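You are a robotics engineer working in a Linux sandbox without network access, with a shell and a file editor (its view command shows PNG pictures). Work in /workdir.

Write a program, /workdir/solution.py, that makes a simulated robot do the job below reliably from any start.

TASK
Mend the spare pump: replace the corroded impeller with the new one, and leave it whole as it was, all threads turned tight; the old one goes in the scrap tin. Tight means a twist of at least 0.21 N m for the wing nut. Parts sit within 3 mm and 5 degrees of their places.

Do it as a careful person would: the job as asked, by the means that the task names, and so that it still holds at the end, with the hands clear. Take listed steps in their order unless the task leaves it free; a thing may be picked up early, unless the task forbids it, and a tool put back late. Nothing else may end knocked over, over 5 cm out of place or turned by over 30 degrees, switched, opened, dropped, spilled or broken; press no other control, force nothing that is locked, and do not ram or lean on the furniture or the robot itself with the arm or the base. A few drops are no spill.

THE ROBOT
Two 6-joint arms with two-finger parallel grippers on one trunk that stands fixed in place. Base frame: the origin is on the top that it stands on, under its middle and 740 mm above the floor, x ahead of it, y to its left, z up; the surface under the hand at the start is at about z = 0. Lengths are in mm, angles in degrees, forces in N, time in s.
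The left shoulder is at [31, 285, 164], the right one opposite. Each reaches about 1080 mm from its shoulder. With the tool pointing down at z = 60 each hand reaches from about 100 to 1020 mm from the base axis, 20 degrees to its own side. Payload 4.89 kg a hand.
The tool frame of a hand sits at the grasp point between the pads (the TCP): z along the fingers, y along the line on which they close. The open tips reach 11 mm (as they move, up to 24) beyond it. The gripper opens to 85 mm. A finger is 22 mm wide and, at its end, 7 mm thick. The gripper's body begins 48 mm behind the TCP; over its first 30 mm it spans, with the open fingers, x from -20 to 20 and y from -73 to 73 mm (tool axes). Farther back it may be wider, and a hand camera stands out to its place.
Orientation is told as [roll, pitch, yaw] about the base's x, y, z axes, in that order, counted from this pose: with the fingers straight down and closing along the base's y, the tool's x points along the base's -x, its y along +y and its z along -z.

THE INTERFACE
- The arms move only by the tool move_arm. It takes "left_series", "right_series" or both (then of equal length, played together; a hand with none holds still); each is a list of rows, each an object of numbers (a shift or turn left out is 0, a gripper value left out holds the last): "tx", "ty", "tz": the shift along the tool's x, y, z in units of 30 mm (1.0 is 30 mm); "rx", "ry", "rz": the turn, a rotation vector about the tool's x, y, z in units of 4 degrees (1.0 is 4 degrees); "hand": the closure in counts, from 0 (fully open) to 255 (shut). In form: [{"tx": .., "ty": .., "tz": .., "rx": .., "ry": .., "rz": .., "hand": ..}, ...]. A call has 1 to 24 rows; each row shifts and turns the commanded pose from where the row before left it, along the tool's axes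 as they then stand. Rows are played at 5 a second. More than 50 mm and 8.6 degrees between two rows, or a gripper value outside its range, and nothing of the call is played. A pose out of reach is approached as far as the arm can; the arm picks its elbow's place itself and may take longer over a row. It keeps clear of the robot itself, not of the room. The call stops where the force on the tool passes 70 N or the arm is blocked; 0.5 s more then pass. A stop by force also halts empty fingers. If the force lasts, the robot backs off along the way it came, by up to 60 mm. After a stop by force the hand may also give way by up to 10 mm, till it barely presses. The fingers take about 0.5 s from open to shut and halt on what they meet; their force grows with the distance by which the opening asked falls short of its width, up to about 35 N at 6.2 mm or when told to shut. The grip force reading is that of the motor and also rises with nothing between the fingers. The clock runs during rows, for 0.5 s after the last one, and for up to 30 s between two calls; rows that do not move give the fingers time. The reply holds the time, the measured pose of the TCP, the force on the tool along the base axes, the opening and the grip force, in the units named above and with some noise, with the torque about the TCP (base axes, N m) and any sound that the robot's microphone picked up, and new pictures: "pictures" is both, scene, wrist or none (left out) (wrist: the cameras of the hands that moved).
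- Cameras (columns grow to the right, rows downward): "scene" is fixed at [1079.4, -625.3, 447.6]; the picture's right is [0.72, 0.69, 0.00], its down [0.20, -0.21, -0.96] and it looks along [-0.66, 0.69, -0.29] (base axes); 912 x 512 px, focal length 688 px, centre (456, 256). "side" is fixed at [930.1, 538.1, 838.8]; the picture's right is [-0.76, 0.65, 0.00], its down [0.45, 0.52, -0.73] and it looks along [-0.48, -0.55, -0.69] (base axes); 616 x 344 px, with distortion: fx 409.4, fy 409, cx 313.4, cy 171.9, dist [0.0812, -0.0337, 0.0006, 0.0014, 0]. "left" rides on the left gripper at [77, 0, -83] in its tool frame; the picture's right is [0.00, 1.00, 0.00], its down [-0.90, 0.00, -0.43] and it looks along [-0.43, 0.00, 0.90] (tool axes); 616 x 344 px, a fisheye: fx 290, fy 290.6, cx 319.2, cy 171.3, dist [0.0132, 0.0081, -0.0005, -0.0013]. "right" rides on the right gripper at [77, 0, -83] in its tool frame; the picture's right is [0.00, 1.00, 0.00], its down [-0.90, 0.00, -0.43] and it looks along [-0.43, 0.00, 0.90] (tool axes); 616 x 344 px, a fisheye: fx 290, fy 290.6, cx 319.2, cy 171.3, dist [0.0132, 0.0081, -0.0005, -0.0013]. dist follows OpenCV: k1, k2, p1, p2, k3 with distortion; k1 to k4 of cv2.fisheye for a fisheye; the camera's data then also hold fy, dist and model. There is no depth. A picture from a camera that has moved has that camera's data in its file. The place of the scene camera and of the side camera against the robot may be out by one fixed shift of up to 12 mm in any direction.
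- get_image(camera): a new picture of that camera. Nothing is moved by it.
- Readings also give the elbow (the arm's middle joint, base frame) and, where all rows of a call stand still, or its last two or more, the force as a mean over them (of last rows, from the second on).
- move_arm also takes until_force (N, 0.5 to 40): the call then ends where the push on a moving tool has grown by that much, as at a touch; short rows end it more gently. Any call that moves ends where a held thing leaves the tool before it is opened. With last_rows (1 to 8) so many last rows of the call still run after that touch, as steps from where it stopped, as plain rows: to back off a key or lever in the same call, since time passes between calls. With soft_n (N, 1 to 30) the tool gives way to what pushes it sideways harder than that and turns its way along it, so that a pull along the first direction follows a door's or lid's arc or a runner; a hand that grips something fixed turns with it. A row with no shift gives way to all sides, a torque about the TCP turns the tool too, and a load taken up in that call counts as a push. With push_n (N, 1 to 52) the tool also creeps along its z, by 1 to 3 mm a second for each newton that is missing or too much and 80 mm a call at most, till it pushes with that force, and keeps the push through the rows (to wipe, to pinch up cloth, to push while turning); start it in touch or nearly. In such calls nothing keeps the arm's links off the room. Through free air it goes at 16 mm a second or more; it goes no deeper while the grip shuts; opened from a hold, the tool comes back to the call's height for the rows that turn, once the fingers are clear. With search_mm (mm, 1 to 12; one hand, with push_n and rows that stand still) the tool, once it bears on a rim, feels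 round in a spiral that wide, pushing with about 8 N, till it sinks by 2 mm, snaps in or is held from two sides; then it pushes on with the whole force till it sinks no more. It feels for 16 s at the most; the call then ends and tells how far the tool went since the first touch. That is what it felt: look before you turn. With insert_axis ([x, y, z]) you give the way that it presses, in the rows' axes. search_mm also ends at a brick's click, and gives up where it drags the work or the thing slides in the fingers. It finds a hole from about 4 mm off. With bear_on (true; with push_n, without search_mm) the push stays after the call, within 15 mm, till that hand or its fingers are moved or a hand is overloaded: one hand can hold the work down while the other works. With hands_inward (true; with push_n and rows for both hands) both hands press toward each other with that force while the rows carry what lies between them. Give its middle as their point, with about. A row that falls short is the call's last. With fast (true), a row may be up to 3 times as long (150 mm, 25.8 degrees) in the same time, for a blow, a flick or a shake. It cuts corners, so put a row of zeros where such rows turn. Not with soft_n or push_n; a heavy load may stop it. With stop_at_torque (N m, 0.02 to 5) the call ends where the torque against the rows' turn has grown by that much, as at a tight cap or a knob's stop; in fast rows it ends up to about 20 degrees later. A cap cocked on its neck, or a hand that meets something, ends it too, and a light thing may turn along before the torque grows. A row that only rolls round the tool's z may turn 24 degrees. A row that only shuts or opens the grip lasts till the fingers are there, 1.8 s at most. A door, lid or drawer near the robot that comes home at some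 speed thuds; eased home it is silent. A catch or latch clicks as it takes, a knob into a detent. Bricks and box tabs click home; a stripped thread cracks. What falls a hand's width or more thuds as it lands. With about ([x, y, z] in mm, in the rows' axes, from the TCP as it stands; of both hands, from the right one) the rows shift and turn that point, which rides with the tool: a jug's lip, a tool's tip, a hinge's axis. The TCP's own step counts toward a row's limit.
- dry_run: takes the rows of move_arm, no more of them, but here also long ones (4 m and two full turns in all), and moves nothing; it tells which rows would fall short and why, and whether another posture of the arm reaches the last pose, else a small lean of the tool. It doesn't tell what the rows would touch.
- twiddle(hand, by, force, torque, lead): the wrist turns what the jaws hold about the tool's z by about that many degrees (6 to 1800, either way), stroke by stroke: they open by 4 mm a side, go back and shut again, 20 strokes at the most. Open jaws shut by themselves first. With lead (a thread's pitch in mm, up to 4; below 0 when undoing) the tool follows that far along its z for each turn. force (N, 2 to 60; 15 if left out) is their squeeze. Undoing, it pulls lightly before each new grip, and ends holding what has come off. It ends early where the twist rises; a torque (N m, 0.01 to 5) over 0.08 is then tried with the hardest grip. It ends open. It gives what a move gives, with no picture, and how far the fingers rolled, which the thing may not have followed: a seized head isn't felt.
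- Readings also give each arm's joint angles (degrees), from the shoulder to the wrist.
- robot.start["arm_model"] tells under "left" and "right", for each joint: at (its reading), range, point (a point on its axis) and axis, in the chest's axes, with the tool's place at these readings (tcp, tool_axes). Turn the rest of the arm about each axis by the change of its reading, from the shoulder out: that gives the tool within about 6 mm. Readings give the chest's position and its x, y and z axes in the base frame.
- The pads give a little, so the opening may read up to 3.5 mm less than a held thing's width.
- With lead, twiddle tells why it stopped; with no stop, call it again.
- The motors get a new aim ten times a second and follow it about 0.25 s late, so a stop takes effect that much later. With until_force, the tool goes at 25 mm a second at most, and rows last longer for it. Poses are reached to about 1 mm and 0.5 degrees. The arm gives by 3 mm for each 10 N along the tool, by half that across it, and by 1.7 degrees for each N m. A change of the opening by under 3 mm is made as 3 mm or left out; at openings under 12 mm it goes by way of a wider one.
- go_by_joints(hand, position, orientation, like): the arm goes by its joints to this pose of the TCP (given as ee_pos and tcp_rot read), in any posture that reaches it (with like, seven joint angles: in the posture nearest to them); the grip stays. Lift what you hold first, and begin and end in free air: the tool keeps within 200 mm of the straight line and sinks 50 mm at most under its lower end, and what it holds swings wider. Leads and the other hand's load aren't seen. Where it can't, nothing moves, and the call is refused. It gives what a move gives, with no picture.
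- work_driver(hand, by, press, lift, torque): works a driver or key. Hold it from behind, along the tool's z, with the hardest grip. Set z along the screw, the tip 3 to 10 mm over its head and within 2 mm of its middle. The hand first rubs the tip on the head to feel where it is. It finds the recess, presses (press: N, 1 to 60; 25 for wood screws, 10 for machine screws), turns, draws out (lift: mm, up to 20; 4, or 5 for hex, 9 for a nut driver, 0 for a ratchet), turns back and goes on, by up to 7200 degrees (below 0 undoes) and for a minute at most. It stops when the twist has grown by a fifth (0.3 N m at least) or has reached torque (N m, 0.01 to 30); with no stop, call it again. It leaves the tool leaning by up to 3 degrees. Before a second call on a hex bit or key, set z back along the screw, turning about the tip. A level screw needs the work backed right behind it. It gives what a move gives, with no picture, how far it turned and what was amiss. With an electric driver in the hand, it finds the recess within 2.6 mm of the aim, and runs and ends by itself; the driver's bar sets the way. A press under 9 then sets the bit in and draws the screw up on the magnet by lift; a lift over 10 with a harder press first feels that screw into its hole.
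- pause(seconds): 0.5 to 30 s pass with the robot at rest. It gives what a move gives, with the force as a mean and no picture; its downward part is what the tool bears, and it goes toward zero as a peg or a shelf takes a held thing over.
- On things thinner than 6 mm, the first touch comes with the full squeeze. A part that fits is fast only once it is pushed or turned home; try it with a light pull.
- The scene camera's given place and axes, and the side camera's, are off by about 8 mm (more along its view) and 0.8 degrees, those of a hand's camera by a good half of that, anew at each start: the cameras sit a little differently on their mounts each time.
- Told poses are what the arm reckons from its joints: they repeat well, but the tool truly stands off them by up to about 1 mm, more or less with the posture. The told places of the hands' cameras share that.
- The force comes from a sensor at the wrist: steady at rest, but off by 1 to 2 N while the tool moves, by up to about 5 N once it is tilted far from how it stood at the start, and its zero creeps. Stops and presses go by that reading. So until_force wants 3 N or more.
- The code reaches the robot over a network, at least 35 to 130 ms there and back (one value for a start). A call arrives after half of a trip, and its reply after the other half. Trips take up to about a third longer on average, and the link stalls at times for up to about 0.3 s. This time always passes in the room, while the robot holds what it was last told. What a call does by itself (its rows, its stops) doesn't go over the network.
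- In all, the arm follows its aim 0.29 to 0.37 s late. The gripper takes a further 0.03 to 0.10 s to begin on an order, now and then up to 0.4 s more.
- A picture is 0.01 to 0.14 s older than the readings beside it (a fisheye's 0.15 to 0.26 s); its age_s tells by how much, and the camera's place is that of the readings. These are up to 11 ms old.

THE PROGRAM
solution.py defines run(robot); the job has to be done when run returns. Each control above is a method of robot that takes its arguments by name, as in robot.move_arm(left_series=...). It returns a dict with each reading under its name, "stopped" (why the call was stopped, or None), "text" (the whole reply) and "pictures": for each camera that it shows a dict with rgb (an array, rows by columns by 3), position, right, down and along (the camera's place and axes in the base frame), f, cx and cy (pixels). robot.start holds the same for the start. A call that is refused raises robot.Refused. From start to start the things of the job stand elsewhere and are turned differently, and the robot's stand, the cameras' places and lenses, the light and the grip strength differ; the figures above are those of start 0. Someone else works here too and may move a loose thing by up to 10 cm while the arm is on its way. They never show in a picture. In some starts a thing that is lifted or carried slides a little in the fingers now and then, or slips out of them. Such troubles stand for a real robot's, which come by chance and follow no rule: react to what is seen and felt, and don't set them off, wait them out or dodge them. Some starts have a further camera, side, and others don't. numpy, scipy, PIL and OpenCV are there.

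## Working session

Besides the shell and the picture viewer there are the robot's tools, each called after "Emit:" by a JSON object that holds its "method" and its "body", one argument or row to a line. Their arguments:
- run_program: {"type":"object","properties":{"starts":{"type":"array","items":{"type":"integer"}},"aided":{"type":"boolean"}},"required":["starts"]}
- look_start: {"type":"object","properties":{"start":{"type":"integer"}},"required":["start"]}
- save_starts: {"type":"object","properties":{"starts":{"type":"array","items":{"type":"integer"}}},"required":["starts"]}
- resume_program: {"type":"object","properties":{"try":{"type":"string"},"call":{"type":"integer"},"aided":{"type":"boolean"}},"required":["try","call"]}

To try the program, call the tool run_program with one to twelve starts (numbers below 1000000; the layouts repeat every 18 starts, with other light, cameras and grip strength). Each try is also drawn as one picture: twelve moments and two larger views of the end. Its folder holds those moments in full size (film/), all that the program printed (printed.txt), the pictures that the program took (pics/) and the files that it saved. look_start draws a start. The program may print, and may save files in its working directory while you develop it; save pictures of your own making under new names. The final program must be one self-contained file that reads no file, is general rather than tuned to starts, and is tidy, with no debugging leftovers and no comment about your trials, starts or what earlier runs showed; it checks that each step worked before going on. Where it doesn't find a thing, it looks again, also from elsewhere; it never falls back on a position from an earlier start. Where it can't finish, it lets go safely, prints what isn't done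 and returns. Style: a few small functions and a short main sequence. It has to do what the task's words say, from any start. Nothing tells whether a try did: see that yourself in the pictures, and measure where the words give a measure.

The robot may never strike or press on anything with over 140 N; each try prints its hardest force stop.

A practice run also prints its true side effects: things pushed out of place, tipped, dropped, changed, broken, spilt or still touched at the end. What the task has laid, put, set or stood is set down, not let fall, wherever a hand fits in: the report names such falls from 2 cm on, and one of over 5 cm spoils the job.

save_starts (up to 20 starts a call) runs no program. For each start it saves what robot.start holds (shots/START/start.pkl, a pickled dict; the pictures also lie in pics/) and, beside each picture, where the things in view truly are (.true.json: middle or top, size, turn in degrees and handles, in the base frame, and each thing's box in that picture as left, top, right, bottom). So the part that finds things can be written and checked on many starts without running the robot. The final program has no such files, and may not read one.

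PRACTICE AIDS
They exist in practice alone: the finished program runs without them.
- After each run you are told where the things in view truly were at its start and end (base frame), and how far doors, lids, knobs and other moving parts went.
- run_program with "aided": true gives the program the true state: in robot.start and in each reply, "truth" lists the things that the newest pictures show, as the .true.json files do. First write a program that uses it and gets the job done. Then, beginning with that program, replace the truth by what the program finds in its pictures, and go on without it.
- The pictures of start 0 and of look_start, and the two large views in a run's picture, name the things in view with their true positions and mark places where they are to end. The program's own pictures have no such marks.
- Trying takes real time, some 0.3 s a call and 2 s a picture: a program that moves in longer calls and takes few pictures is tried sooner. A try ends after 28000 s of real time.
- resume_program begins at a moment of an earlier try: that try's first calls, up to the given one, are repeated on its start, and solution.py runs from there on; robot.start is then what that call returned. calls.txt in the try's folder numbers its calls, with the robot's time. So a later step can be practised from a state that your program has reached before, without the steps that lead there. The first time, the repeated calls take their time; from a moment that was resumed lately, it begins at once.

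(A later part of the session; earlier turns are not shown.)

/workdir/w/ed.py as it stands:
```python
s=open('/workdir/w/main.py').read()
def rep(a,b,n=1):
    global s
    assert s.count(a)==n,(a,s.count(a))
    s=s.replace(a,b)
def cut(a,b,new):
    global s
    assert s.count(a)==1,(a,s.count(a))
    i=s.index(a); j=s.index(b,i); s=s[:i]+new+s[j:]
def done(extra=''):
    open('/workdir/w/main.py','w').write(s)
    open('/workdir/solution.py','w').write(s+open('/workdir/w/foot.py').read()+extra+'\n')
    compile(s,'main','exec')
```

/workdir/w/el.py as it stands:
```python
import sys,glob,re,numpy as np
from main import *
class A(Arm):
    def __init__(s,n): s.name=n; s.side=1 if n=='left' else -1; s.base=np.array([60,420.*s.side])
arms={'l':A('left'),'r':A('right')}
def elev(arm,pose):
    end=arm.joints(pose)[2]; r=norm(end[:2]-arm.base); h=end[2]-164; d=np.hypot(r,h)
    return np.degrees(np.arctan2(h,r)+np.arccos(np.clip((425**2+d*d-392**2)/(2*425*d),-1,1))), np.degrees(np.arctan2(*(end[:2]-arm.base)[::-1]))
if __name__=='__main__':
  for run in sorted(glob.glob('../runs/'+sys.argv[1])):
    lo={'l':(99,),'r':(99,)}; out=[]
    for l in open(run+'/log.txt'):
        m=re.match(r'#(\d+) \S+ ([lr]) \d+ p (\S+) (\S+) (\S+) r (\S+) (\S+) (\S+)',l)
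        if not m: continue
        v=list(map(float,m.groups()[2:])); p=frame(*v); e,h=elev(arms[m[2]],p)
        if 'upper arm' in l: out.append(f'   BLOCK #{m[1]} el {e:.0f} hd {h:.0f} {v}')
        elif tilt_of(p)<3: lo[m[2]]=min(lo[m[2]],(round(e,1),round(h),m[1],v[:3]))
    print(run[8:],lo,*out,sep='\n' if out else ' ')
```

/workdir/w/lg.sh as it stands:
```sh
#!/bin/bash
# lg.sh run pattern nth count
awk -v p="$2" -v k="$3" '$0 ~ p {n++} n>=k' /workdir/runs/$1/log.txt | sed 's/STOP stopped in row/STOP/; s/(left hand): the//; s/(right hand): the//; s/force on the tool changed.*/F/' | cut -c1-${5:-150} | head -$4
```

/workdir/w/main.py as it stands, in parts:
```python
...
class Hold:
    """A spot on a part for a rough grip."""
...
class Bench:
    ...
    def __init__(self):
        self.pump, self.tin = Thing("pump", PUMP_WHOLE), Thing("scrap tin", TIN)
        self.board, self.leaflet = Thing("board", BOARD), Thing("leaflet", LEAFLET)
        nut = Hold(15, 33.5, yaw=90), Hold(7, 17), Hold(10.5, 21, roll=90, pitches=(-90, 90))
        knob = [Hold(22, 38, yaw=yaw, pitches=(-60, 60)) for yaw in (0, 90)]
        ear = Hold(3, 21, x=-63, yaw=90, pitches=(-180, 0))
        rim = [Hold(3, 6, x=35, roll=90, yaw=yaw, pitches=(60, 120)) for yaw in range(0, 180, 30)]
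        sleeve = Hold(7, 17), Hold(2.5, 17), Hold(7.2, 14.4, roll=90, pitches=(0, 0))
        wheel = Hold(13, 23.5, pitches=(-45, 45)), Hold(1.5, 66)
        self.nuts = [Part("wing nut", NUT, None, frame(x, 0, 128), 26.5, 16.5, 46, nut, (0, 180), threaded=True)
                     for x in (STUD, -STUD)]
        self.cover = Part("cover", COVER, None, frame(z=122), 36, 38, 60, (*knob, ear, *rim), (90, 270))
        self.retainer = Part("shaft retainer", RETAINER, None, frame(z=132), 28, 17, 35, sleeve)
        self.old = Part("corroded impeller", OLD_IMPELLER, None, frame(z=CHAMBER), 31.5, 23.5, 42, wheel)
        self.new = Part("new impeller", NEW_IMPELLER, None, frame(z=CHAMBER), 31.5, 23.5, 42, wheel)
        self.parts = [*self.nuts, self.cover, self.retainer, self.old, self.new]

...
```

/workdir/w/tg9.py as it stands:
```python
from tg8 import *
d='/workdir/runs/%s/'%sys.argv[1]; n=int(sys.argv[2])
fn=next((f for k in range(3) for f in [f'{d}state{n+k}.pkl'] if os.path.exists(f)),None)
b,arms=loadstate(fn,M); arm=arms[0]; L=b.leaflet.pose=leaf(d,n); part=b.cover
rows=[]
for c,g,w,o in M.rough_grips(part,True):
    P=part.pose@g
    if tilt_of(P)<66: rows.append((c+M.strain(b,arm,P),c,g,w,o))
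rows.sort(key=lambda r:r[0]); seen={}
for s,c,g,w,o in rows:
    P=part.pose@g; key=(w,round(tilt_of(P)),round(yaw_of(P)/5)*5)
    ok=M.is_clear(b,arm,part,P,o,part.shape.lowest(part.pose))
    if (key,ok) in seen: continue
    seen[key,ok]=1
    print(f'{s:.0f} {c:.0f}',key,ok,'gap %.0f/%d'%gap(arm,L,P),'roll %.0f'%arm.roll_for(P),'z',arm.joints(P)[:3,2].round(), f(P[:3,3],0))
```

Emit:
{"method": "run_program", "body": {
  "starts": [1,4,13,6,12,9,3,10],
  "aided": true
}}

```text
start 1: the program ran to its end; ended at 1158 s after 577 calls; force stops 0; side effects: spare cover was dropped, not set down; spare worn was dropped, not set down; picture: runs/032_start1/film.png
truly, at the start (base frame, mm): pump motor middle [412.0, 15.0, 71.0], turned 123.0 degrees; new impeller middle [554.0, 224.0, 19.0], turned -8.0 degrees; pump cover middle [413.0, 15.0, 138.0], turned 123.0 degrees; wing nut middle [380.0, 65.0, 139.0], turned 123.0 degrees; wing nut middle [445.0, -35.0, 139.0], turned 123.0 degrees; spare scrap top [497.0, -213.0, 4.0], turned 101.0 degrees; scrap tin middle [497.0, -213.0, 16.0], turned 101.0 degrees; spare pump leaflet middle [181.0, 115.0, 133.0], turned 92.0 degrees; pump board middle [503.0, 343.0, 5.0], turned 90.0 degrees
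truly, at the end (base frame, mm): pump motor middle [412.0, 15.0, 71.0], turned 123.0 degrees; new impeller middle [412.0, 16.0, 122.0], turned -50.0 degrees; pump cover middle [412.0, 15.0, 138.0], turned -57.0 degrees; wing nut middle [379.0, 66.0, 139.0], turned 26.0 degrees; wing nut middle [445.0, -35.0, 139.0], turned 19.0 degrees; corroded impeller middle [499.0, -212.0, 14.0], turned -65.0 degrees; spare scrap top [497.0, -213.0, 4.0], turned 101.0 degrees
Again: the cover slipped out.
Again: the corroded impeller slipped out.
Again: the corroded impeller slipped out.
Again: the corroded impeller slipped out.
Again: the shaft retainer won't snap on.
Again: the cover slipped out.
A wing nut is tight at 0.46 N m.
A wing nut is tight at 0.47 N m.
The pump is mended.

start 4: the program ran to its end; ended at 1035 s after 511 calls; force stops 0; side effects: none; picture: runs/032_start4/film.png
truly, at the start (base frame, mm): pump motor middle [511.0, -32.0, 71.0], turned 57.0 degrees; new impeller middle [509.0, 189.0, 19.0], turned 40.0 degrees; pump cover middle [511.0, -32.0, 138.0], turned 57.0 degrees; wing nut middle [544.0, 19.0, 139.0], turned 57.0 degrees; wing nut middle [478.0, -82.0, 139.0], turned 57.0 degrees; spare scrap top [564.0, -277.0, 4.0], turned 108.0 degrees; pump board middle [522.0, 269.0, 5.0], turned 83.0 degrees; scrap tin middle [564.0, -277.0, 16.0], turned 108.0 degrees
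truly, at the end (base frame, mm): pump motor middle [510.0, -31.0, 71.0], turned 57.0 degrees; new impeller middle [509.0, -31.0, 122.0], turned 3.0 degrees; pump cover middle [510.0, -31.0, 138.0], turned 57.0 degrees; wing nut middle [543.0, 19.0, 139.0], turned -155.0 degrees; wing nut middle [477.0, -81.0, 139.0], turned -158.0 degrees; corroded impeller middle [563.0, -279.0, 14.0], turned 25.0 degrees; spare scrap top [564.0, -277.0, 4.0], turned 108.0 degrees
Again: the cover slipped out.
Again: the cover slipped out.
Again: the cover slipped out.
A wing nut is tight at 0.48 N m.
A wing nut is tight at 0.47 N m.
The pump is mended.

start 13: the program ran to its end; ended at 959 s after 462 calls; force stops 0; side effects: none; picture: runs/032_start13/film.png
truly, at the start (base frame, mm): pump motor middle [526.0, -82.0, 71.0], turned 77.0 degrees; new impeller middle [566.0, 185.0, 19.0], turned 109.0 degrees; pump cover middle [527.0, -82.0, 138.0], turned 77.0 degrees; wing nut middle [540.0, -24.0, 139.0], turned 77.0 degrees; wing nut middle [513.0, -141.0, 139.0], turned 77.0 degrees; spare scrap top [610.0, -326.0, 4.0], turned 110.0 degrees; spare pump leaflet middle [268.0, 23.0, 133.0], turned 79.0 degrees; scrap tin middle [610.0, -326.0, 16.0], turned 110.0 degrees
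truly, at the end (base frame, mm): pump motor middle [526.0, -82.0, 71.0], turned 77.0 degrees; new impeller middle [527.0, -83.0, 122.0], turned 77.0 degrees; pump cover middle [526.0, -83.0, 138.0], turned 77.0 degrees; wing nut middle [540.0, -24.0, 139.0], turned 20.0 degrees; wing nut middle [513.0, -141.0, 139.0], turned -166.0 degrees; corroded impeller middle [610.0, -327.0, 14.0], turned 63.0 degrees; spare scrap top [610.0, -326.0, 4.0], turned 110.0 degrees
Again: the cover slipped out.
Again: the cover slipped out.
A wing nut is tight at 0.50 N m.
A wing nut is tight at 0.46 N m.
The pump is mended.

start 6: the program ran to its end; ended at 886 s after 440 calls; force stops 0; side effects: spare cover was dropped, not set down; spare impeller was dropped, not set down; picture: runs/032_start6/film.png
truly, at the start (base frame, mm): pump motor middle [558.0, -17.0, 71.0], turned 109.0 degrees; new impeller middle [554.0, 229.0, 19.0], turned -75.0 degrees; pump cover middle [558.0, -17.0, 138.0], turned 109.0 degrees; wing nut middle [539.0, 40.0, 139.0], turned 109.0 degrees; wing nut middle [577.0, -74.0, 139.0], turned 109.0 degrees; spare scrap top [483.0, -210.0, 4.0], turned 86.0 degrees; scrap tin middle [483.0, -210.0, 16.0], turned 86.0 degrees; pump board middle [532.0, 319.0, 5.0], turned 96.0 degrees; spare pump leaflet middle [210.0, -92.0, 133.0], turned 85.0 degrees
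truly, at the end (base frame, mm): pump motor middle [557.0, -17.0, 71.0], turned 109.0 degrees; new impeller middle [557.0, -17.0, 122.0], turned -114.0 degrees; pump cover middle [557.0, -17.0, 138.0], turned 109.0 degrees; wing nut middle [538.0, 40.0, 139.0], turned 29.0 degrees; wing nut middle [577.0, -74.0, 139.0], turned 20.0 degrees; corroded impeller middle [482.0, -211.0, 14.0], turned 95.0 degrees; spare scrap top [483.0, -210.0, 4.0], turned 86.0 degrees
Again: the cover slipped out.
Again: the new impeller slipped out.
Again: the cover slipped out.
A wing nut is tight at 0.48 N m.
A wing nut is tight at 0.53 N m.
The pump is mended.

start 12: the program ran to its end; ended at 391 s after 166 calls; force stops 0; side effects: none; picture: runs/032_start12/film.png
truly, at the start (base frame, mm): pump motor middle [526.0, -95.0, 71.0], turned 81.0 degrees; new impeller middle [493.0, 320.0, 19.0], turned 108.0 degrees; pump cover middle [526.0, -95.0, 138.0], turned 81.0 degrees; wing nut middle [535.0, -36.0, 139.0], turned 81.0 degrees; wing nut middle [517.0, -154.0, 139.0], turned 81.0 degrees; spare scrap top [485.0, -326.0, 4.0], turned 84.0 degrees; scrap tin middle [485.0, -326.0, 16.0], turned 84.0 degrees; pump board middle [528.0, 199.0, 5.0], turned 101.0 degrees
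truly, at the end (base frame, mm): pump motor middle [526.0, -95.0, 71.0], turned 81.0 degrees; new impeller middle [493.0, 321.0, 19.0], turned 108.0 degrees; pump cover middle [425.0, 1.0, 16.0], turned 149.0 degrees; shaft retainer middle [526.0, -95.0, 140.0], turned 81.0 degrees; wing nut middle [429.0, 87.0, 20.0], turned -103.0 degrees; wing nut middle [418.0, 146.0, 20.0], turned -105.0 degrees; corroded impeller middle [526.0, -95.0, 122.0], turned 81.0 degrees; spare scrap top [485.0, -326.0, 4.0], turned 84.0 degrees
Again: the cover slipped out.
Stopped: the cover lies where the hand can't take it. Not done: open pump, scrap old impeller, fit new impeller, close pump.

start 9: the program ran to its end; ended at 974 s after 482 calls; force stops 0; side effects: none; picture: runs/032_start9/film.png
truly, at the start (base frame, mm): pump motor middle [467.0, -22.0, 71.0], turned 129.0 degrees; new impeller middle [424.0, 207.0, 19.0], turned 12.0 degrees; pump cover middle [468.0, -22.0, 138.0], turned 129.0 degrees; wing nut middle [430.0, 25.0, 139.0], turned 129.0 degrees; wing nut middle [505.0, -69.0, 139.0], turned 129.0 degrees; spare scrap top [505.0, -282.0, 4.0], turned 108.0 degrees; spare pump leaflet middle [227.0, 14.0, 133.0], turned 92.0 degrees; pump board middle [522.0, 258.0, 5.0], turned 88.0 degrees; scrap tin middle [505.0, -282.0, 16.0], turned 108.0 degrees
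truly, at the end (base frame, mm): pump motor middle [467.0, -22.0, 71.0], turned 129.0 degrees; new impeller middle [467.0, -22.0, 122.0], turned -13.0 degrees; pump cover middle [467.0, -22.0, 138.0], turned 129.0 degrees; wing nut middle [429.0, 25.0, 139.0], turned 23.0 degrees; wing nut middle [505.0, -68.0, 139.0], turned 21.0 degrees; corroded impeller middle [506.0, -282.0, 14.0], turned 113.0 degrees; spare scrap top [505.0, -282.0, 4.0], turned 108.0 degrees
Again: the cover slipped out.
Again: the cover slipped out.
Again: the cover slid in the fingers.
A wing nut is tight at 0.51 N m.
A wing nut is tight at 0.46 N m.
The pump is mended.

start 3: the program ran to its end; ended at 1080 s after 543 calls; force stops 0; side effects: spare cover was dropped, not set down; spare worn was dropped, not set down; picture: runs/032_start3/film.png
truly, at the start (base frame, mm): pump motor middle [483.0, -62.0, 71.0], turned 45.0 degrees; new impeller middle [449.0, 285.0, 19.0], turned 149.0 degrees; pump cover middle [483.0, -62.0, 138.0], turned 45.0 degrees; wing nut middle [526.0, -20.0, 139.0], turned 45.0 degrees; wing nut middle [441.0, -104.0, 139.0], turned 45.0 degrees; spare scrap top [558.0, -276.0, 4.0], turned 75.0 degrees; spare pump leaflet middle [223.0, -25.0, 133.0], turned 99.0 degrees; scrap tin middle [558.0, -276.0, 16.0], turned 75.0 degrees; pump board middle [554.0, 270.0, 5.0], turned 90.0 degrees
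truly, at the end (base frame, mm): pump motor middle [482.0, -62.0, 71.0], turned 44.0 degrees; new impeller middle [483.0, -62.0, 122.0], turned 109.0 degrees; pump cover middle [483.0, -62.0, 138.0], turned 44.0 degrees; wing nut middle [525.0, -20.0, 139.0], turned -155.0 degrees; wing nut middle [440.0, -104.0, 139.0], turned -164.0 degrees; corroded impeller middle [560.0, -277.0, 14.0], turned 35.0 degrees; spare scrap top [559.0, -278.0, 4.0], turned 76.0 degrees
Again: the cover slipped out.
Again: the corroded impeller slipped out.
Again: the cover slipped out.
A wing nut is tight at 0.46 N m.
A wing nut is tight at 0.49 N m.
The pump is mended.

start 10: the program ran to its end; ended at 1349 s after 596 calls; force stops 0; side effects: none; picture: runs/032_start10/film.png
truly, at the start (base frame, mm): pump motor middle [522.0, -44.0, 71.0], turned 115.0 degrees; new impeller middle [419.0, 296.0, 19.0], turned -118.0 degrees; pump cover middle [522.0, -44.0, 138.0], turned 115.0 degrees; wing nut middle [497.0, 11.0, 139.0], turned 115.0 degrees; wing nut middle [547.0, -98.0, 139.0], turned 115.0 degrees; spare scrap top [555.0, -245.0, 4.0], turned 87.0 degrees; pump board middle [577.0, 233.0, 5.0], turned 97.0 degrees; scrap tin middle [555.0, -245.0, 16.0], turned 87.0 degrees; spare pump leaflet middle [269.0, -10.0, 133.0], turned 94.0 degrees
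truly, at the end (base frame, mm): pump motor middle [521.0, -44.0, 71.0], turned 115.0 degrees; new impeller middle [521.0, -43.0, 122.0], turned -160.0 degrees; pump cover middle [522.0, -44.0, 138.0], turned 114.0 degrees; wing nut middle [496.0, 11.0, 139.0], turned 25.0 degrees; wing nut middle [546.0, -98.0, 139.0], turned 19.0 degrees; corroded impeller middle [554.0, -262.0, 14.0], turned 132.0 degrees; spare scrap top [557.0, -259.0, 4.0], turned 89.0 degrees
Again: the cover slipped out.
Again: the cover is not where it was.
Again: the cover slipped out.
Again: the cover slipped out.
Again: the cover is not where it was.
Again: the corroded impeller slipped out.
Again: the corroded impeller slipped out.
A wing nut is tight at 0.48 N m.
A wing nut is tight at 0.54 N m.
The pump is mended.
```

```bash
cd /workdir; for s in 1 6 3 4 13 9 10 12; do echo "== $s"; grep -E "STAGED|left the tool|hunted|>> (stand_up|pick .* cover|seat|scrap|lay .* cover)|   held.*t[0-9][0-9]|heard|<< (pick|seat|lay|move|press)" runs/032_start$s/log.txt | grep -v "^!!\|snap\|click" | sed 's/STOP stopped in row/STOP/; s/(left hand): the//; s/ F .* w / w /' | cut -c1-130; done
```

```text
== 1
>> pick left cover
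#154 344s l 8 p 429.4 83.0 205.9 r 0.2 0.2 33.3 w 0.0 STOP STAGED: the held thing left the tool
   hunted [465.8 169.1 32.1 y104.8 t179.5]
>> pick left cover
   held [-61.6 -0.2 -29.3 y177.9 t165.0]
>> stand_up left cover
   hunted [525.5 367.5 9.0 y24.0 t0.0]
>> pick left cover
#222 484s l 3 p 412.8 14.9 171.9 r 0.0 -0.1 -41.6 w 16.8  heard: pop
#244 518s r 2 p 413.0 15.2 179.8 r -0.2 -0.2 30.0 w 0.0 STOP 2 (right hand): the held thing left the tool; the comma
<< pick Mishap: the corroded impeller slipped out
   hunted [412.8 15.7 112.0 y61.5 t0.0]
>> scrap right corroded impeller
#265 567s r 8 p 433.0 -32.4 201.5 r -0.1 -0.2 26.8 w 0.0 STOP STAGED: the held thing left the tool
   hunted [430.6 -31.9 131.4 y60.3 t15.3]
>> scrap right corroded impeller
#287 618s r 7 p 496.2 -182.4 201.1 r 0.1 0.0 12.6 w 0.0 STOP STAGED: the held thing left the tool heard: thud
   hunted [507.4 -65.2 0.0 y110.7 t0.0]
>> scrap right corroded impeller
>> seat left new impeller
   hunted [383.8 347.3 9.0 y-24.9 t0.0]
>> pick left cover
>> seat left cover
#446 872s l 11 p 445.9 152.6 206.4 r 0.2 -0.1 -12.6 w 0.0 STOP STAGED: the held thing left the tool heard: thud
<< seat Mishap: the cover slipped out
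   hunted [464.5 235.9 9.0 y55.0 t0.0]
>> pick left cover
>> seat left cover
== 6
>> pick left cover
#152 336s l 9 p 456.8 283.6 205.7 r -0.2 -0.2 18.4 w 0.0 STOP STAGED: the held thing left the tool heard: thud
   hunted [505.9 140.7 6.0 y109.3 t5.0]
>> pick left cover
#194 422s l 3 p 558.0 -16.1 171.9 r -0.2 0.0 -26.1 w 16.8  heard: pop
>> scrap right corroded impeller
>> seat left new impeller
#238 486s l 8 p 556.6 87.9 201.8 r 0.3 0.0 -21.6 w 0.0 STOP STAGED: the held thing left the tool heard: thud
<< seat Mishap: the new impeller slipped out
   hunted [553.9 222.1 9.0 y-51.9 t0.0]
>> seat left new impeller
>> pick left cover
>> seat left cover
#307 590s l 8 p 482.4 208.3 205.7 r 0.3 -0.2 16.7 w 0.0 STOP STAGED: the held thing left the tool heard: thud
<< seat Mishap: the cover slipped out
   hunted [431.1 358.9 9.0 y105.1 t0.0]
>> pick left cover
>> seat left cover
== 3
>> pick left cover
#152 334s l 8 p 494.9 0.9 205.5 r 0.3 -0.1 -45.4 w 0.0 STOP STAGED: the held thing left the tool
   hunted [484.1 109.5 35.9 y37.9 t161.5]
>> pick left cover
   held [-33.9 -0.0 -69.1 y-0.0 t120.0]
>> stand_up left cover
   hunted [508.6 224.1 9.0 y24.7 t0.0]
>> pick left cover
#224 477s l 3 p 482.1 -62.2 172.0 r -0.1 -0.1 -32.5 w 16.5  heard: pop
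>> scrap right corroded impeller
#247 512s r 8 p 572.9 -273.5 182.0 r 0.1 0.3 1.4 w 0.0 STOP STAGED: the held thing left the tool
   hunted [528.9 -194.4 32.4 y28.6 t0.0]
>> scrap right corroded impeller
>> seat left new impeller
>> pick left cover
>> seat left cover
#356 680s l 12 p 482.2 -62.5 201.2 r -0.2 0.2 -45.5 w 0.0 STOP STAGED: the held thing left the tool
<< seat Mishap: the cover slipped out
   hunted [434.2 81.6 35.6 y-32.3 t139.1]
>> pick left cover
   held [-0.1 -3.0 -50.7 y-30.3 t90.0]
>> stand_up left cover
   hunted [594.9 211.1 9.0 y32.8 t0.0]
>> pick left cover
>> seat left cover
>> stand_up left wing nut
   hunted [527.4 199.6 9.0 y19.8 t0.0]
== 4
>> pick left cover
#152 328s l 8 p 496.5 36.1 205.9 r 0.1 -0.2 -33.1 w 0.0 STOP STAGED: the held thing left the tool
   hunted [483.9 112.6 32.1 y-96.2 t179.6]
>> pick left cover
#174 387s l 4 p 502.0 198.2 48.6 r 0.0 59.7 78.6 w 0.0 STOP 4  held thing left the tool; the comman
<< pick Mishap: the cover slipped out
   held [-30.0 0.0 -72.7 y-179.8 t119.8]
   hunted [479.1 97.0 32.0 y4.1 t180.0]
>> pick left cover
   held [-33.9 -0.3 -68.6 y179.7 t120.1]
>> stand_up left cover
   hunted [544.5 318.4 9.0 y152.7 t0.0]
>> pick left cover
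#244 530s l 3 p 510.3 -31.4 172.4 r -0.2 0.0 -39.2 w 16.8  heard: pop
>> scrap right corroded impeller
>> seat left new impeller
   hunted [524.7 190.3 9.0 y60.2 t0.0]
>> pick left cover
>> seat left cover
#347 685s l 19 p 496.4 41.3 206.0 r 0.0 0.2 -13.4 w 0.0 STOP STAGED: the held thing left the tool
<< seat Mishap: the cover slipped out
   hunted [503.2 223.2 41.2 y-76.3 t179.4]
>> pick left cover
   held [-33.3 -0.4 -69.2 y180.0 t120.0]
>> stand_up left cover
   hunted [508.0 242.1 9.0 y118.0 t0.0]
>> pick left cover
>> seat left cover
== 13
>> pick left cover
#152 338s l 6 p 508.8 98.3 206.7 r -0.1 0.0 -13.4 w 0.0 STOP STAGED: the held thing left the tool
   hunted [636.0 97.3 32.2 y-133.0 t179.4]
>> pick left cover
   held [-61.6 -0.4 -29.1 y179.1 t164.9]
>> stand_up left cover
   hunted [634.8 324.6 9.0 y-8.2 t0.0]
>> pick left cover
#202 460s l 5 p 489.8 315.3 96.7 r 0.0 0.0 81.8 w 0.0 STOP STAGED: the held thing left the tool
   hunted [635.1 324.7 9.0 y-8.1 t0.0]
>> pick left cover
#242 535s l 3 p 526.2 -82.6 172.0 r 0.0 -0.1 -30.9 w 16.8  heard: pop
>> scrap right corroded impeller
>> seat left new impeller
   hunted [554.5 320.9 9.0 y-4.8 t0.0]
>> pick left cover
>> seat left cover
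== 9
>> pick left cover
#154 341s l 8 p 574.7 167.3 176.0 r 0.0 -0.3 38.9 w 0.0 STOP STAGED: the held thing left the tool heard: thud
   hunted [533.5 95.1 6.3 y126.6 t6.2]
>> pick left cover
#195 418s l 3 p 467.5 -21.7 172.0 r 0.1 0.0 -41.0 w 16.8  heard: pop
>> scrap right corroded impeller
>> seat left new impeller
>> pick left cover
>> seat left cover
#286 549s l 14 p 486.2 11.3 205.8 r 0.2 0.2 38.7 w 0.0 STOP STAGED: the held thing left the tool
<< seat Mishap: the cover slipped out
   hunted [609.2 212.2 41.1 y-14.4 t179.8]
>> pick left cover
   held [-34.4 -0.4 -69.6 y-0.8 t120.0]
>> stand_up left cover
   hunted [505.1 311.6 9.0 y-74.0 t0.0]
>> pick left cover
>> seat left cover
>> lay left cover
<< seat Mishap: the cover slid in the fingers
   hunted [509.7 259.5 9.0 y136.1 t0.0]
>> pick left cover
>> seat left cover
== 10
>> pick left cover
#153 346s l 5 p 521.5 -43.5 193.6 r 0.1 -0.1 24.5 w 0.0 STOP STAGED: the held thing left the tool
<< pick Mishap: the cover slipped out
   hunted [521.3 -43.4 122.0 y91.8 t0.0]
>> pick left cover
<< pick Mishap: the cover is not where it was
   hunted [521.2 -43.4 122.0 y92.1 t0.0]
>> pick left cover
#190 456s l 8 p 535.0 4.8 205.6 r 0.2 0.1 -177.9 w 0.0 STOP STAGED: the held thing left the tool
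   hunted [604.2 177.9 44.6 y-41.3 t139.1]
>> pick left cover
   held [-17.6 -3.0 -45.9 y149.8 t90.2]
>> stand_up left cover
#241 637s l 24 p 593.8 115.0 283.5 r 0.0 0.1 -173.9 w 0.0 STOP 9  held thing left the tool; the comman heard: thud
   hunted [610.8 56.5 32.0 y-50.0 t179.9]
>> pick left cover
   held [-34.2 -0.0 -68.6 y179.5 t120.1]
>> stand_up left cover
   hunted [570.2 183.2 9.0 y140.2 t0.0]
>> pick left cover
<< pick Mishap: the cover is not where it was
   held [-34.2 -0.0 -68.6 y179.5 t120.1]
   hunted [625.5 223.2 9.0 y141.6 t0.0]
>> pick left cover
#327 822s l 3 p 521.7 -44.1 171.6 r -0.1 0.2 -38.0 w 16.6  heard: pop
>> scrap right corroded impeller
#350 858s r 8 p 537.5 -108.3 201.7 r -0.1 0.1 14.7 w 0.0 STOP STAGED: the held thing left the tool
   hunted [538.6 -136.9 20.4 y-39.7 t178.0]
   held [0.3 0.0 -9.5 y-165.7 t165.0]
>> scrap right corroded impeller
#374 916s r 15 p 536.9 -148.0 72.0 r -1.0 -12.5 81.7 w 0.0 STOP 1 (right hand): the held thing left the tool; the comma
   hunted [547.3 -145.1 20.1 y-26.9 t179.5]
   held [0.5 0.0 -9.5 y-121.0 t164.9]
>> scrap right corroded impeller
   hunted [553.9 -263.4 23.5 y-116.6 t179.7]
>> seat left new impeller
>> pick left cover
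>> seat left cover
== 12
>> pick left cover
#152 349s l 8 p 522.3 131.1 176.3 r 0.2 -0.1 -9.2 w 0.0 STOP STAGED: the held thing left the tool
   hunted [424.9 0.8 32.2 y143.6 t179.3]
>> pick left cover
<< pick GiveUp: the cover lies where the hand can't take it
<< move GiveUp: the cover lies where the hand can't take it
```

```bash
cd /workdir/w; n=$(awk '/^#/ {n=substr($1,2)} />> pick left cover/ {k=n} END {print k}' ../runs/032_start12/log.txt); python3 tg9.py 032_start12 $n | head -12; cat > e3.py <<'E'
from ed import *
rep('''        ear = Hold(3, 21, x=-63, yaw=90, pitches=(-180, 0))
''','''        ears = Hold(3, 21, x=-63, yaw=90, pitches=(-180, 0)), Hold(3, 21, x=63, yaw=90, pitches=(0, 180))
''')
rep('(*knob, ear, *rim)','(*knob, *ears, *rim)')
done()
E
python3 e3.py; echo; python3 tg9.py 032_start12 $n | head; echo; python3 tg9.py 031_start1 166 | head -12
```

```text
103 80 (21, 45, -30) False gap 94/5 roll 3 z [211. 282. 282.] 489 -37 40
126 111 (21, 30, -30) False gap 143/5 roll 4 z [253. 302. 302.] 486 -36 43
147 50 (21, 60, -30) False gap 59/5 roll 3 z [158. 245. 245.] 491 -39 37
148 141 (21, 15, -30) False gap 177/0 roll 4 z [278. 304. 304.] 483 -34 45
171 171 (21, 1, -30) False gap 174/0 roll 4 z [287. 287. 287.] 479 -31 45
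175 158 (21, 15, 150) False gap 70/2 roll -175 z [283. 257. 257.] 370 34 49
180 171 (21, 1, 150) False gap 73/0 roll -175 z [287. 287. 287.] 371 33 45
283 111 (21, 30, 150) False gap 45/1 roll -175 z [253. 203. 203.] 364 37 43
386 103 (21, 45, 150) False gap 28/0 roll -175 z [221. 150. 150.] 363 38 49
495 50 (21, 60, 150) False gap 2/0 roll -175 z [158.  72.  72.] 359 40 37

103 80 (21, 45, -30) False gap 94/5 roll 3 z [211. 282. 282.] 489 -37 40
112 80 (21, 45, 150) False gap 94/5 roll -177 z [211. 282. 282.] 489 -37 40
126 111 (21, 30, -30) False gap 143/5 roll 4 z [253. 302. 302.] 486 -36 43
134 111 (21, 30, 150) False gap 143/5 roll -176 z [253. 302. 302.] 486 -36 43
147 50 (21, 60, -30) False gap 59/5 roll 3 z [158. 245. 245.] 491 -39 37
148 141 (21, 15, -30) False gap 177/0 roll 4 z [278. 304. 304.] 483 -34 45
155 50 (21, 60, 150) False gap 59/5 roll -177 z [158. 245. 245.] 491 -39 37
157 141 (21, 15, 150) False gap 177/0 roll -176 z [278. 304. 304.] 483 -34 45
167 158 (21, 15, -30) True gap 70/2 roll 5 z [283. 257. 257.] 370 34 49
171 171 (21, 1, -30) False gap 174/0 roll 4 z [287. 287. 287.] 479 -31 45

83 50 (21, 61, 25) False gap 117/5 roll 47 z [168. 230. 230.] 436 118 49
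87 50 (21, 61, -155) False gap 117/5 roll -133 z [168. 230. 230.] 436 118 49
109 80 (21, 51, 30) False gap 106/5 roll 53 z [203. 262. 262.] 439 119 52
112 80 (21, 51, -150) False gap 106/5 roll -127 z [203. 262. 262.] 439 119 52
135 111 (21, 44, 35) False gap 92/5 roll 58 z [228. 286. 286.] 443 120 53
139 111 (21, 44, -145) False gap 92/5 roll -122 z [228. 286. 286.] 443 120 53
164 141 (21, 40, 40) False gap 75/5 roll 63 z [239. 300. 300.] 446 123 54
166 141 (21, 40, -140) False gap 75/5 roll -117 z [239. 300. 300.] 446 123 54
184 158 (21, 40, -140) True gap 74/5 roll -117 z [242. 302. 302.] 450 123 57
277 171 (21, 41, 45) False gap 56/5 roll 68 z [237. 302. 302.] 449 125 54
280 171 (21, 41, -135) True gap 56/5 roll -112 z [237. 302. 302.] 449 125 54
318 13 (6, 50, 55) True gap 24/5 roll 67 z [224. 168. 168.] 437 188 69
```

```bash
cd /workdir/w; python3 lf4.py '032*'; bash lg.sh 032_start10 "pick left cover" 1 200 170 | grep -v "^dry" | awk '/STAGED/ {n++} n>=1' | head -50;
```

```text
032_start1 min upright gap 24 #200l total 24 [#184l t0 gap 49->68 moved 13] [#190l t0 gap 67->76 moved 6] [#193l t0 gap 64->70 moved 3]
032_start10 min upright gap 129 #305l total 0
032_start12 min upright gap 112 #165r total 0
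032_start13 min upright gap 130 #270r total 0
032_start3 min upright gap 115 #401l total 0
032_start4 min upright gap 99 #214l total 3 [#363l t60 gap 72->74 moved 3]
032_start6 min upright gap 86 #221r total 0
032_start9 min upright gap 91 #300l total 0
!! STAGED cover
#153 346s l 5 p 521.5 -43.5 193.6 r 0.1 -0.1 24.5 F 0.8 0.3 -1.6 T -0.01 w 0.0 STOP STAGED: the held thing left the tool
<< pick Mishap: the cover slipped out
   held [0.4 -0.1 -36.0 y90.1 t0.1]
>> hunt left cover
#154 350s l 13 p 531.4 -81.7 230.8 r 0.2 0.1 102.1 F 0.7 0.0 0.1 T 0.0 w 85.1 
#156 LOOK 24 531.4 -81.7 230.7 motor 521 -44 71 y115 t0 | impeller 419 296 19 y-118 t0 | cover 521 -43 138 y115 t0 | nut 469 128 20 y-64 t0 | nut 461 189 20 y-64 t0 | tin
#157 356s l 15 p 483.3 -51.1 230.1 r -0.1 0.1 12.0 F 1.5 -0.8 -1.0 T -0.01 w 85.1 
#159 LOOK 25 483.3 -51.2 230.0 motor 521 -44 71 y115 t0 | impeller 419 296 19 y-118 t0 | cover 521 -43 138 y115 t0 | nut 469 128 20 y-64 t0 | nut 461 189 20 y-64 t0 | tin
#160 360s l 15 p 513.8 -3.9 230.6 r -0.2 -0.1 -78.5 F 0.5 0.0 -0.7 T 0.0 w 85.1 
#162 LOOK 26 513.8 -4.0 230.5 motor 521 -44 71 y115 t0 | impeller 419 296 19 y-118 t0 | cover 521 -43 138 y115 t0 | nut 469 128 20 y-64 t0 | nut 461 189 20 y-64 t0 | tin 
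#163 366s l 15 p 561.6 -35.5 230.2 r -0.2 -0.1 -168.4 F 0.0 -0.2 -0.7 T 0.0 w 85.1 
#165 LOOK 27 561.6 -35.5 230.2 motor 521 -44 71 y115 t0 | impeller 419 296 19 y-118 t0 | cover 521 -43 138 y115 t0 | nut 469 128 20 y-64 t0 | nut 461 189 20 y-64 t0 | tin
   tumbled 492 -113 16 -> [511.1 -134.2 -10.2 y155.8 t47.4] q 0.23 e -0.0 33s
   tumbled 518 -47 138 -> [521.2 -43.4 122.2 y-88.5 t0.3] q 0.71 e 9.3 32s
   hunted [521.3 -43.4 122.0 y91.8 t0.0]
>> pick left cover
#166 398s l 24 p 521.3 -43.2 229.9 r 0.2 -0.2 1.7 F 1.3 -0.2 -0.7 T 0.0 w 59.9 
#167 399s l 2 p 521.4 -43.5 190.1 r 0.2 -0.2 1.7 F 0.9 0.2 -0.3 T -0.01 w 59.9 
#169 LOOK 28 521.3 -43.6 190.2 motor 521 -44 71 y115 t0 | cover 521 -43 138 y115 t0
   match COVER [28] q 0.69 [521.4 -43.2 122.0 y91.9 t0.0] 0.1s
<< pick Mishap: the cover is not where it was
   held [0.4 -0.1 -36.0 y90.1 t0.1]
>> hunt left cover
#170 404s l 16 p 529.0 -83.0 230.1 r 0.0 -0.1 101.5 F 0.6 0.0 -0.2 T 0.0 w 85.1 
#172 LOOK 29 529.0 -83.0 230.2 motor 521 -44 71 y115 t0 | impeller 419 296 19 y-118 t0 | cover 521 -43 138 y115 t0 | nut 469 128 20 y-64 t0 | nut 461 189 20 y-64 t0 | tin
#173 409s l 15 p 482.1 -52.0 229.6 r -0.4 -0.1 11.5 F 1.7 -0.5 -0.3 T 0.0 w 85.1 
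#175 LOOK 30 482.2 -52.0 229.5 motor 521 -44 71 y115 t0 | impeller 419 296 19 y-118 t0 | cover 521 -43 138 y115 t0 | nut 469 128 20 y-64 t0 | nut 461 189 20 y-64 t0 | tin
#176 414s l 15 p 513.6 -3.6 230.1 r 0.0 0.1 -78.5 F 0.5 -1.0 -0.2 T 0.0 w 85.1 
#178 LOOK 31 513.7 -3.7 230.1 motor 521 -44 71 y115 t0 | impeller 419 296 19 y-118 t0 | cover 521 -43 138 y115 t0 | nut 469 128 20 y-64 t0 | nut 461 189 20 y-64 t0 | tin 
#179 419s l 15 p 560.2 -34.9 230.1 r -0.1 0.0 -168.5 F 0.0 0.1 -1.0 T 0.0 w 85.1 
#181 LOOK 32 560.2 -34.9 230.1 motor 521 -44 71 y115 t0 | impeller 419 296 19 y-118 t0 | cover 521 -43 138 y115 t0 | nut 469 128 20 y-64 t0 | nut 461 189 20 y-64 t0 | tin
   tumbled 491 -113 16 -> [512.4 -136.6 -11.5 y147.1 t45.8] q 0.23 e -0.0 15s
   tumbled 518 -47 138 -> [521.2 -43.4 122.1 y-88.4 t0.2] q 0.71 e 9.4 16s
   hunted [521.2 -43.4 122.0 y92.1 t0.0]
>> pick left cover
#182 445s l 6 p 521.4 -43.1 190.2 r -0.1 0.0 -177.9 F 0.8 -0.4 0.4 T 0.01 w 59.9 
#184 LOOK 33 521.4 -43.1 190.1 motor 521 -44 71 y115 t0 | cover 521 -43 138 y115 t0
   match COVER [33] q 0.68 [520.8 -43.6 122.0 y92.1 t0.0] 0.1s
#185 447s l 1 p 521.5 -43.3 181.7 r -0.1 0.1 -177.9 F 0.4 0.5 0.2 T 0.0 w 59.9 
#186 449s l 5 p 521.3 -43.2 157.9 r -0.1 0.1 -177.9 F 0.5 0.1 -0.3 T 0.0 w 59.9 
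#187 451s l 1 p 521.4 -43.2 158.2 r 0.2 -0.2 -177.9 F 0.3 -0.3 0.8 T -0.04 w 37.4 
#188 452s l 3 p 521.4 -43.3 171.3 r 0.1 -0.2 -177.9 F -1.3 -0.6 1.7 T -0.05 w 37.7 
#189 453s l 2 p 521.5 -43.2 193.9 r 0.1 -0.2 -177.9 F 0.6 0.3 -2.7 T 0.01 w 37.7 
   held [0.1 -0.1 -36.2 y-90.0 t0.3]
>> lower left
!! STAGED edge cover
#190 456s l 8 p 535.0 4.8 205.6 r 0.2 0.1 -177.9 F 1.1 -0.9 0.0 T -0.01 w 0.0 STOP STAGED: the held thing left the tool
<< lower Mishap: the cover slipped out
>> hunt left cover
```

```bash
cd /workdir/w; cp main.py main_v5.py; cp main.py ../solution.py; awk 'length>120' main.py; python3 -m pyflakes main.py 2>&1 | head; wc -l main.py
```

```text
python3.13: No module named pyflakes
1186 main.py
```

Emit:
{"method": "run_program", "body": {
  "starts": [2009,2010,2011,2012,2013,2014,2015,2016]
}}

```text
start 2009: the program ran to its end; ended at 750 s after 381 calls; force stops 0; side effects: none; picture: runs/033_start2009/film.png
truly, at the start (base frame, mm): pump motor middle [455.0, 34.0, 71.0], turned 39.0 degrees; new impeller middle [544.0, 311.0, 19.0], turned 18.0 degrees; pump cover middle [455.0, 33.0, 138.0], turned 39.0 degrees; wing nut middle [502.0, 71.0, 139.0], turned 39.0 degrees; wing nut middle [409.0, -4.0, 139.0], turned 39.0 degrees; spare scrap top [264.0, -116.0, 4.0], turned 82.0 degrees; spare pump leaflet middle [268.0, 314.0, 133.0], turned 41.0 degrees; pump board middle [626.0, 248.0, 5.0], turned 40.0 degrees
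truly, at the end (base frame, mm): pump motor middle [455.0, 34.0, 71.0], turned 39.0 degrees; new impeller middle [455.0, 34.0, 122.0], turned -10.0 degrees; pump cover middle [455.0, 33.0, 138.0], turned 39.0 degrees; wing nut middle [502.0, 72.0, 139.0], turned -146.0 degrees; wing nut middle [409.0, -4.0, 139.0], turned -166.0 degrees; corroded impeller middle [266.0, -118.0, 14.0], turned 42.0 degrees; spare scrap top [264.0, -116.0, 4.0], turned 83.0 degrees
A wing nut is tight at 0.49 N m.
A wing nut is tight at 0.53 N m.
The pump is mended.

start 2010: the program ran to its end; ended at 733 s after 376 calls; force stops 0; side effects: none; picture: runs/033_start2010/film.png
truly, at the start (base frame, mm): pump motor middle [526.0, -95.0, 71.0], turned 81.0 degrees; new impeller middle [493.0, 320.0, 19.0], turned 108.0 degrees; pump cover middle [526.0, -95.0, 138.0], turned 81.0 degrees; wing nut middle [535.0, -36.0, 139.0], turned 81.0 degrees; wing nut middle [517.0, -154.0, 139.0], turned 81.0 degrees; spare scrap top [485.0, -326.0, 4.0], turned 84.0 degrees; pump board middle [528.0, 199.0, 5.0], turned 101.0 degrees; scrap tin middle [485.0, -326.0, 16.0], turned 84.0 degrees
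truly, at the end (base frame, mm): pump motor middle [525.0, -94.0, 71.0], turned 81.0 degrees; new impeller middle [525.0, -93.0, 122.0], turned 74.0 degrees; pump cover middle [525.0, -94.0, 138.0], turned 81.0 degrees; wing nut middle [534.0, -35.0, 139.0], turned 38.0 degrees; wing nut middle [516.0, -153.0, 139.0], turned 11.0 degrees; corroded impeller middle [487.0, -327.0, 14.0], turned 63.0 degrees; spare scrap top [485.0, -326.0, 4.0], turned 84.0 degrees
A wing nut is tight at 0.61 N m.
A wing nut is tight at 0.50 N m.
The pump is mended.

start 2011: the program ran to its end; ended at 759 s after 374 calls; force stops 0; side effects: none; picture: runs/033_start2011/film.png
truly, at the start (base frame, mm): pump motor middle [526.0, -82.0, 71.0], turned 77.0 degrees; new impeller middle [566.0, 185.0, 19.0], turned 109.0 degrees; pump cover middle [527.0, -82.0, 138.0], turned 77.0 degrees; wing nut middle [540.0, -24.0, 139.0], turned 77.0 degrees; wing nut middle [513.0, -141.0, 139.0], turned 77.0 degrees; spare scrap top [610.0, -326.0, 4.0], turned 110.0 degrees; scrap tin middle [610.0, -326.0, 16.0], turned 110.0 degrees; spare pump leaflet middle [268.0, 23.0, 133.0], turned 79.0 degrees
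truly, at the end (base frame, mm): pump motor middle [526.0, -82.0, 71.0], turned 77.0 degrees; new impeller middle [526.0, -81.0, 122.0], turned 87.0 degrees; pump cover middle [527.0, -81.0, 138.0], turned 77.0 degrees; wing nut middle [540.0, -23.0, 139.0], turned 27.0 degrees; wing nut middle [513.0, -140.0, 139.0], turned -171.0 degrees; corroded impeller middle [612.0, -327.0, 14.0], turned 49.0 degrees; spare scrap top [610.0, -326.0, 4.0], turned 110.0 degrees
A wing nut is tight at 0.47 N m.
A wing nut is tight at 0.47 N m.
The pump is mended.

start 2012: the program ran to its end; ended at 712 s after 382 calls; force stops 0; side effects: none; picture: runs/033_start2012/film.png
truly, at the start (base frame, mm): pump motor middle [549.0, -7.0, 71.0], turned 142.0 degrees; new impeller middle [538.0, 214.0, 19.0], turned -150.0 degrees; pump cover middle [549.0, -7.0, 138.0], turned 142.0 degrees; wing nut middle [501.0, 30.0, 139.0], turned 142.0 degrees; wing nut middle [596.0, -44.0, 139.0], turned 142.0 degrees; spare scrap top [490.0, -240.0, 4.0], turned 54.0 degrees; scrap tin middle [490.0, -240.0, 16.0], turned 54.0 degrees; pump board middle [522.0, 292.0, 5.0], turned 93.0 degrees
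truly, at the end (base frame, mm): pump motor middle [548.0, -7.0, 71.0], turned 142.0 degrees; new impeller middle [548.0, -7.0, 122.0], turned -166.0 degrees; pump cover middle [549.0, -6.0, 138.0], turned 142.0 degrees; wing nut middle [501.0, 30.0, 139.0], turned -167.0 degrees; wing nut middle [596.0, -44.0, 139.0], turned -153.0 degrees; corroded impeller middle [487.0, -239.0, 14.0], turned 119.0 degrees; spare scrap top [490.0, -240.0, 4.0], turned 54.0 degrees
A wing nut is tight at 0.68 N m.
A wing nut is tight at 0.52 N m.
The pump is mended.

start 2013: the program ran to its end; ended at 749 s after 375 calls; force stops 0; side effects: none; picture: runs/033_start2013/film.png
truly, at the start (base frame, mm): pump motor middle [586.0, -40.0, 71.0], turned 128.0 degrees; new impeller middle [549.0, 277.0, 19.0], turned -7.0 degrees; pump cover middle [586.0, -39.0, 138.0], turned 128.0 degrees; wing nut middle [549.0, 8.0, 139.0], turned 128.0 degrees; wing nut middle [622.0, -87.0, 139.0], turned 128.0 degrees; spare scrap top [500.0, -289.0, 4.0], turned 71.0 degrees; spare pump leaflet middle [214.0, 87.0, 133.0], turned 97.0 degrees; scrap tin middle [500.0, -289.0, 16.0], turned 71.0 degrees; pump board middle [524.0, 293.0, 5.0], turned 81.0 degrees
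truly, at the end (base frame, mm): pump motor middle [585.0, -39.0, 71.0], turned 128.0 degrees; new impeller middle [585.0, -39.0, 122.0], turned -29.0 degrees; pump cover middle [586.0, -39.0, 138.0], turned 128.0 degrees; wing nut middle [549.0, 8.0, 139.0], turned 29.0 degrees; wing nut middle [622.0, -87.0, 139.0], turned 28.0 degrees; corroded impeller middle [499.0, -287.0, 14.0], turned 112.0 degrees; spare scrap top [500.0, -289.0, 4.0], turned 71.0 degrees
A wing nut is tight at 0.47 N m.
A wing nut is tight at 0.50 N m.
The pump is mended.

start 2014: the program ran to its end; ended at 740 s after 375 calls; force stops 0; side effects: none; picture: runs/033_start2014/film.png
truly, at the start (base frame, mm): pump motor middle [457.0, -47.0, 71.0], turned 83.0 degrees; new impeller middle [583.0, 181.0, 19.0], turned -117.0 degrees; pump cover middle [458.0, -47.0, 138.0], turned 83.0 degrees; wing nut middle [465.0, 13.0, 139.0], turned 83.0 degrees; wing nut middle [450.0, -106.0, 139.0], turned 83.0 degrees; spare scrap top [463.0, -250.0, 4.0], turned 55.0 degrees; scrap tin middle [463.0, -250.0, 16.0], turned 55.0 degrees; spare pump leaflet middle [207.0, 35.0, 133.0], turned 93.0 degrees; pump board middle [529.0, 241.0, 5.0], turned 99.0 degrees
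truly, at the end (base frame, mm): pump motor middle [457.0, -46.0, 71.0], turned 83.0 degrees; new impeller middle [458.0, -46.0, 122.0], turned -138.0 degrees; pump cover middle [458.0, -46.0, 138.0], turned 83.0 degrees; wing nut middle [465.0, 13.0, 139.0], turned 21.0 degrees; wing nut middle [451.0, -106.0, 139.0], turned 16.0 degrees; corroded impeller middle [462.0, -249.0, 14.0], turned 54.0 degrees; spare scrap top [463.0, -250.0, 4.0], turned 55.0 degrees
A wing nut is tight at 0.46 N m.
A wing nut is tight at 0.47 N m.
The pump is mended.

start 2015: the program ran to its end; ended at 715 s after 373 calls; force stops 0; side effects: none; picture: runs/033_start2015/film.png
truly, at the start (base frame, mm): pump motor middle [424.0, 37.0, 71.0], turned 103.0 degrees; new impeller middle [123.0, 150.0, 19.0], turned -57.0 degrees; pump cover middle [424.0, 37.0, 138.0], turned 103.0 degrees; wing nut middle [411.0, 95.0, 139.0], turned 103.0 degrees; wing nut middle [438.0, -21.0, 139.0], turned 103.0 degrees; spare scrap top [581.0, -169.0, 4.0], turned 169.0 degrees; spare pump leaflet middle [163.0, -219.0, 133.0], turned 134.0 degrees
truly, at the end (base frame, mm): pump motor middle [424.0, 37.0, 71.0], turned 103.0 degrees; new impeller middle [424.0, 38.0, 122.0], turned -44.0 degrees; pump cover middle [424.0, 38.0, 138.0], turned 103.0 degrees; wing nut middle [410.0, 96.0, 139.0], turned 24.0 degrees; wing nut middle [438.0, -21.0, 139.0], turned 39.0 degrees; corroded impeller middle [578.0, -170.0, 14.0], turned 80.0 degrees; spare scrap top [581.0, -169.0, 4.0], turned 169.0 degrees
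A wing nut is tight at 0.64 N m.
A wing nut is tight at 0.47 N m.
The pump is mended.

start 2016: the program ran to its end; ended at 743 s after 373 calls; force stops 0; side effects: none; picture: runs/033_start2016/film.png
truly, at the start (base frame, mm): pump motor middle [492.0, 8.0, 71.0], turned 50.0 degrees; new impeller middle [387.0, 359.0, 19.0], turned 80.0 degrees; pump cover middle [493.0, 7.0, 138.0], turned 50.0 degrees; wing nut middle [531.0, 53.0, 139.0], turned 50.0 degrees; wing nut middle [454.0, -38.0, 139.0], turned 50.0 degrees; spare scrap top [437.0, -239.0, 4.0], turned 106.0 degrees; scrap tin middle [437.0, -239.0, 16.0], turned 106.0 degrees
truly, at the end (base frame, mm): pump motor middle [493.0, 7.0, 71.0], turned 49.0 degrees; new impeller middle [494.0, 7.0, 122.0], turned 36.0 degrees; pump cover middle [494.0, 7.0, 138.0], turned 49.0 degrees; wing nut middle [532.0, 53.0, 139.0], turned -153.0 degrees; wing nut middle [454.0, -38.0, 139.0], turned -163.0 degrees; corroded impeller middle [438.0, -237.0, 14.0], turned 29.0 degrees; spare scrap top [437.0, -239.0, 4.0], turned 106.0 degrees
A wing nut is tight at 0.46 N m.
A wing nut is tight at 0.56 N m.
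The pump is mended.
```

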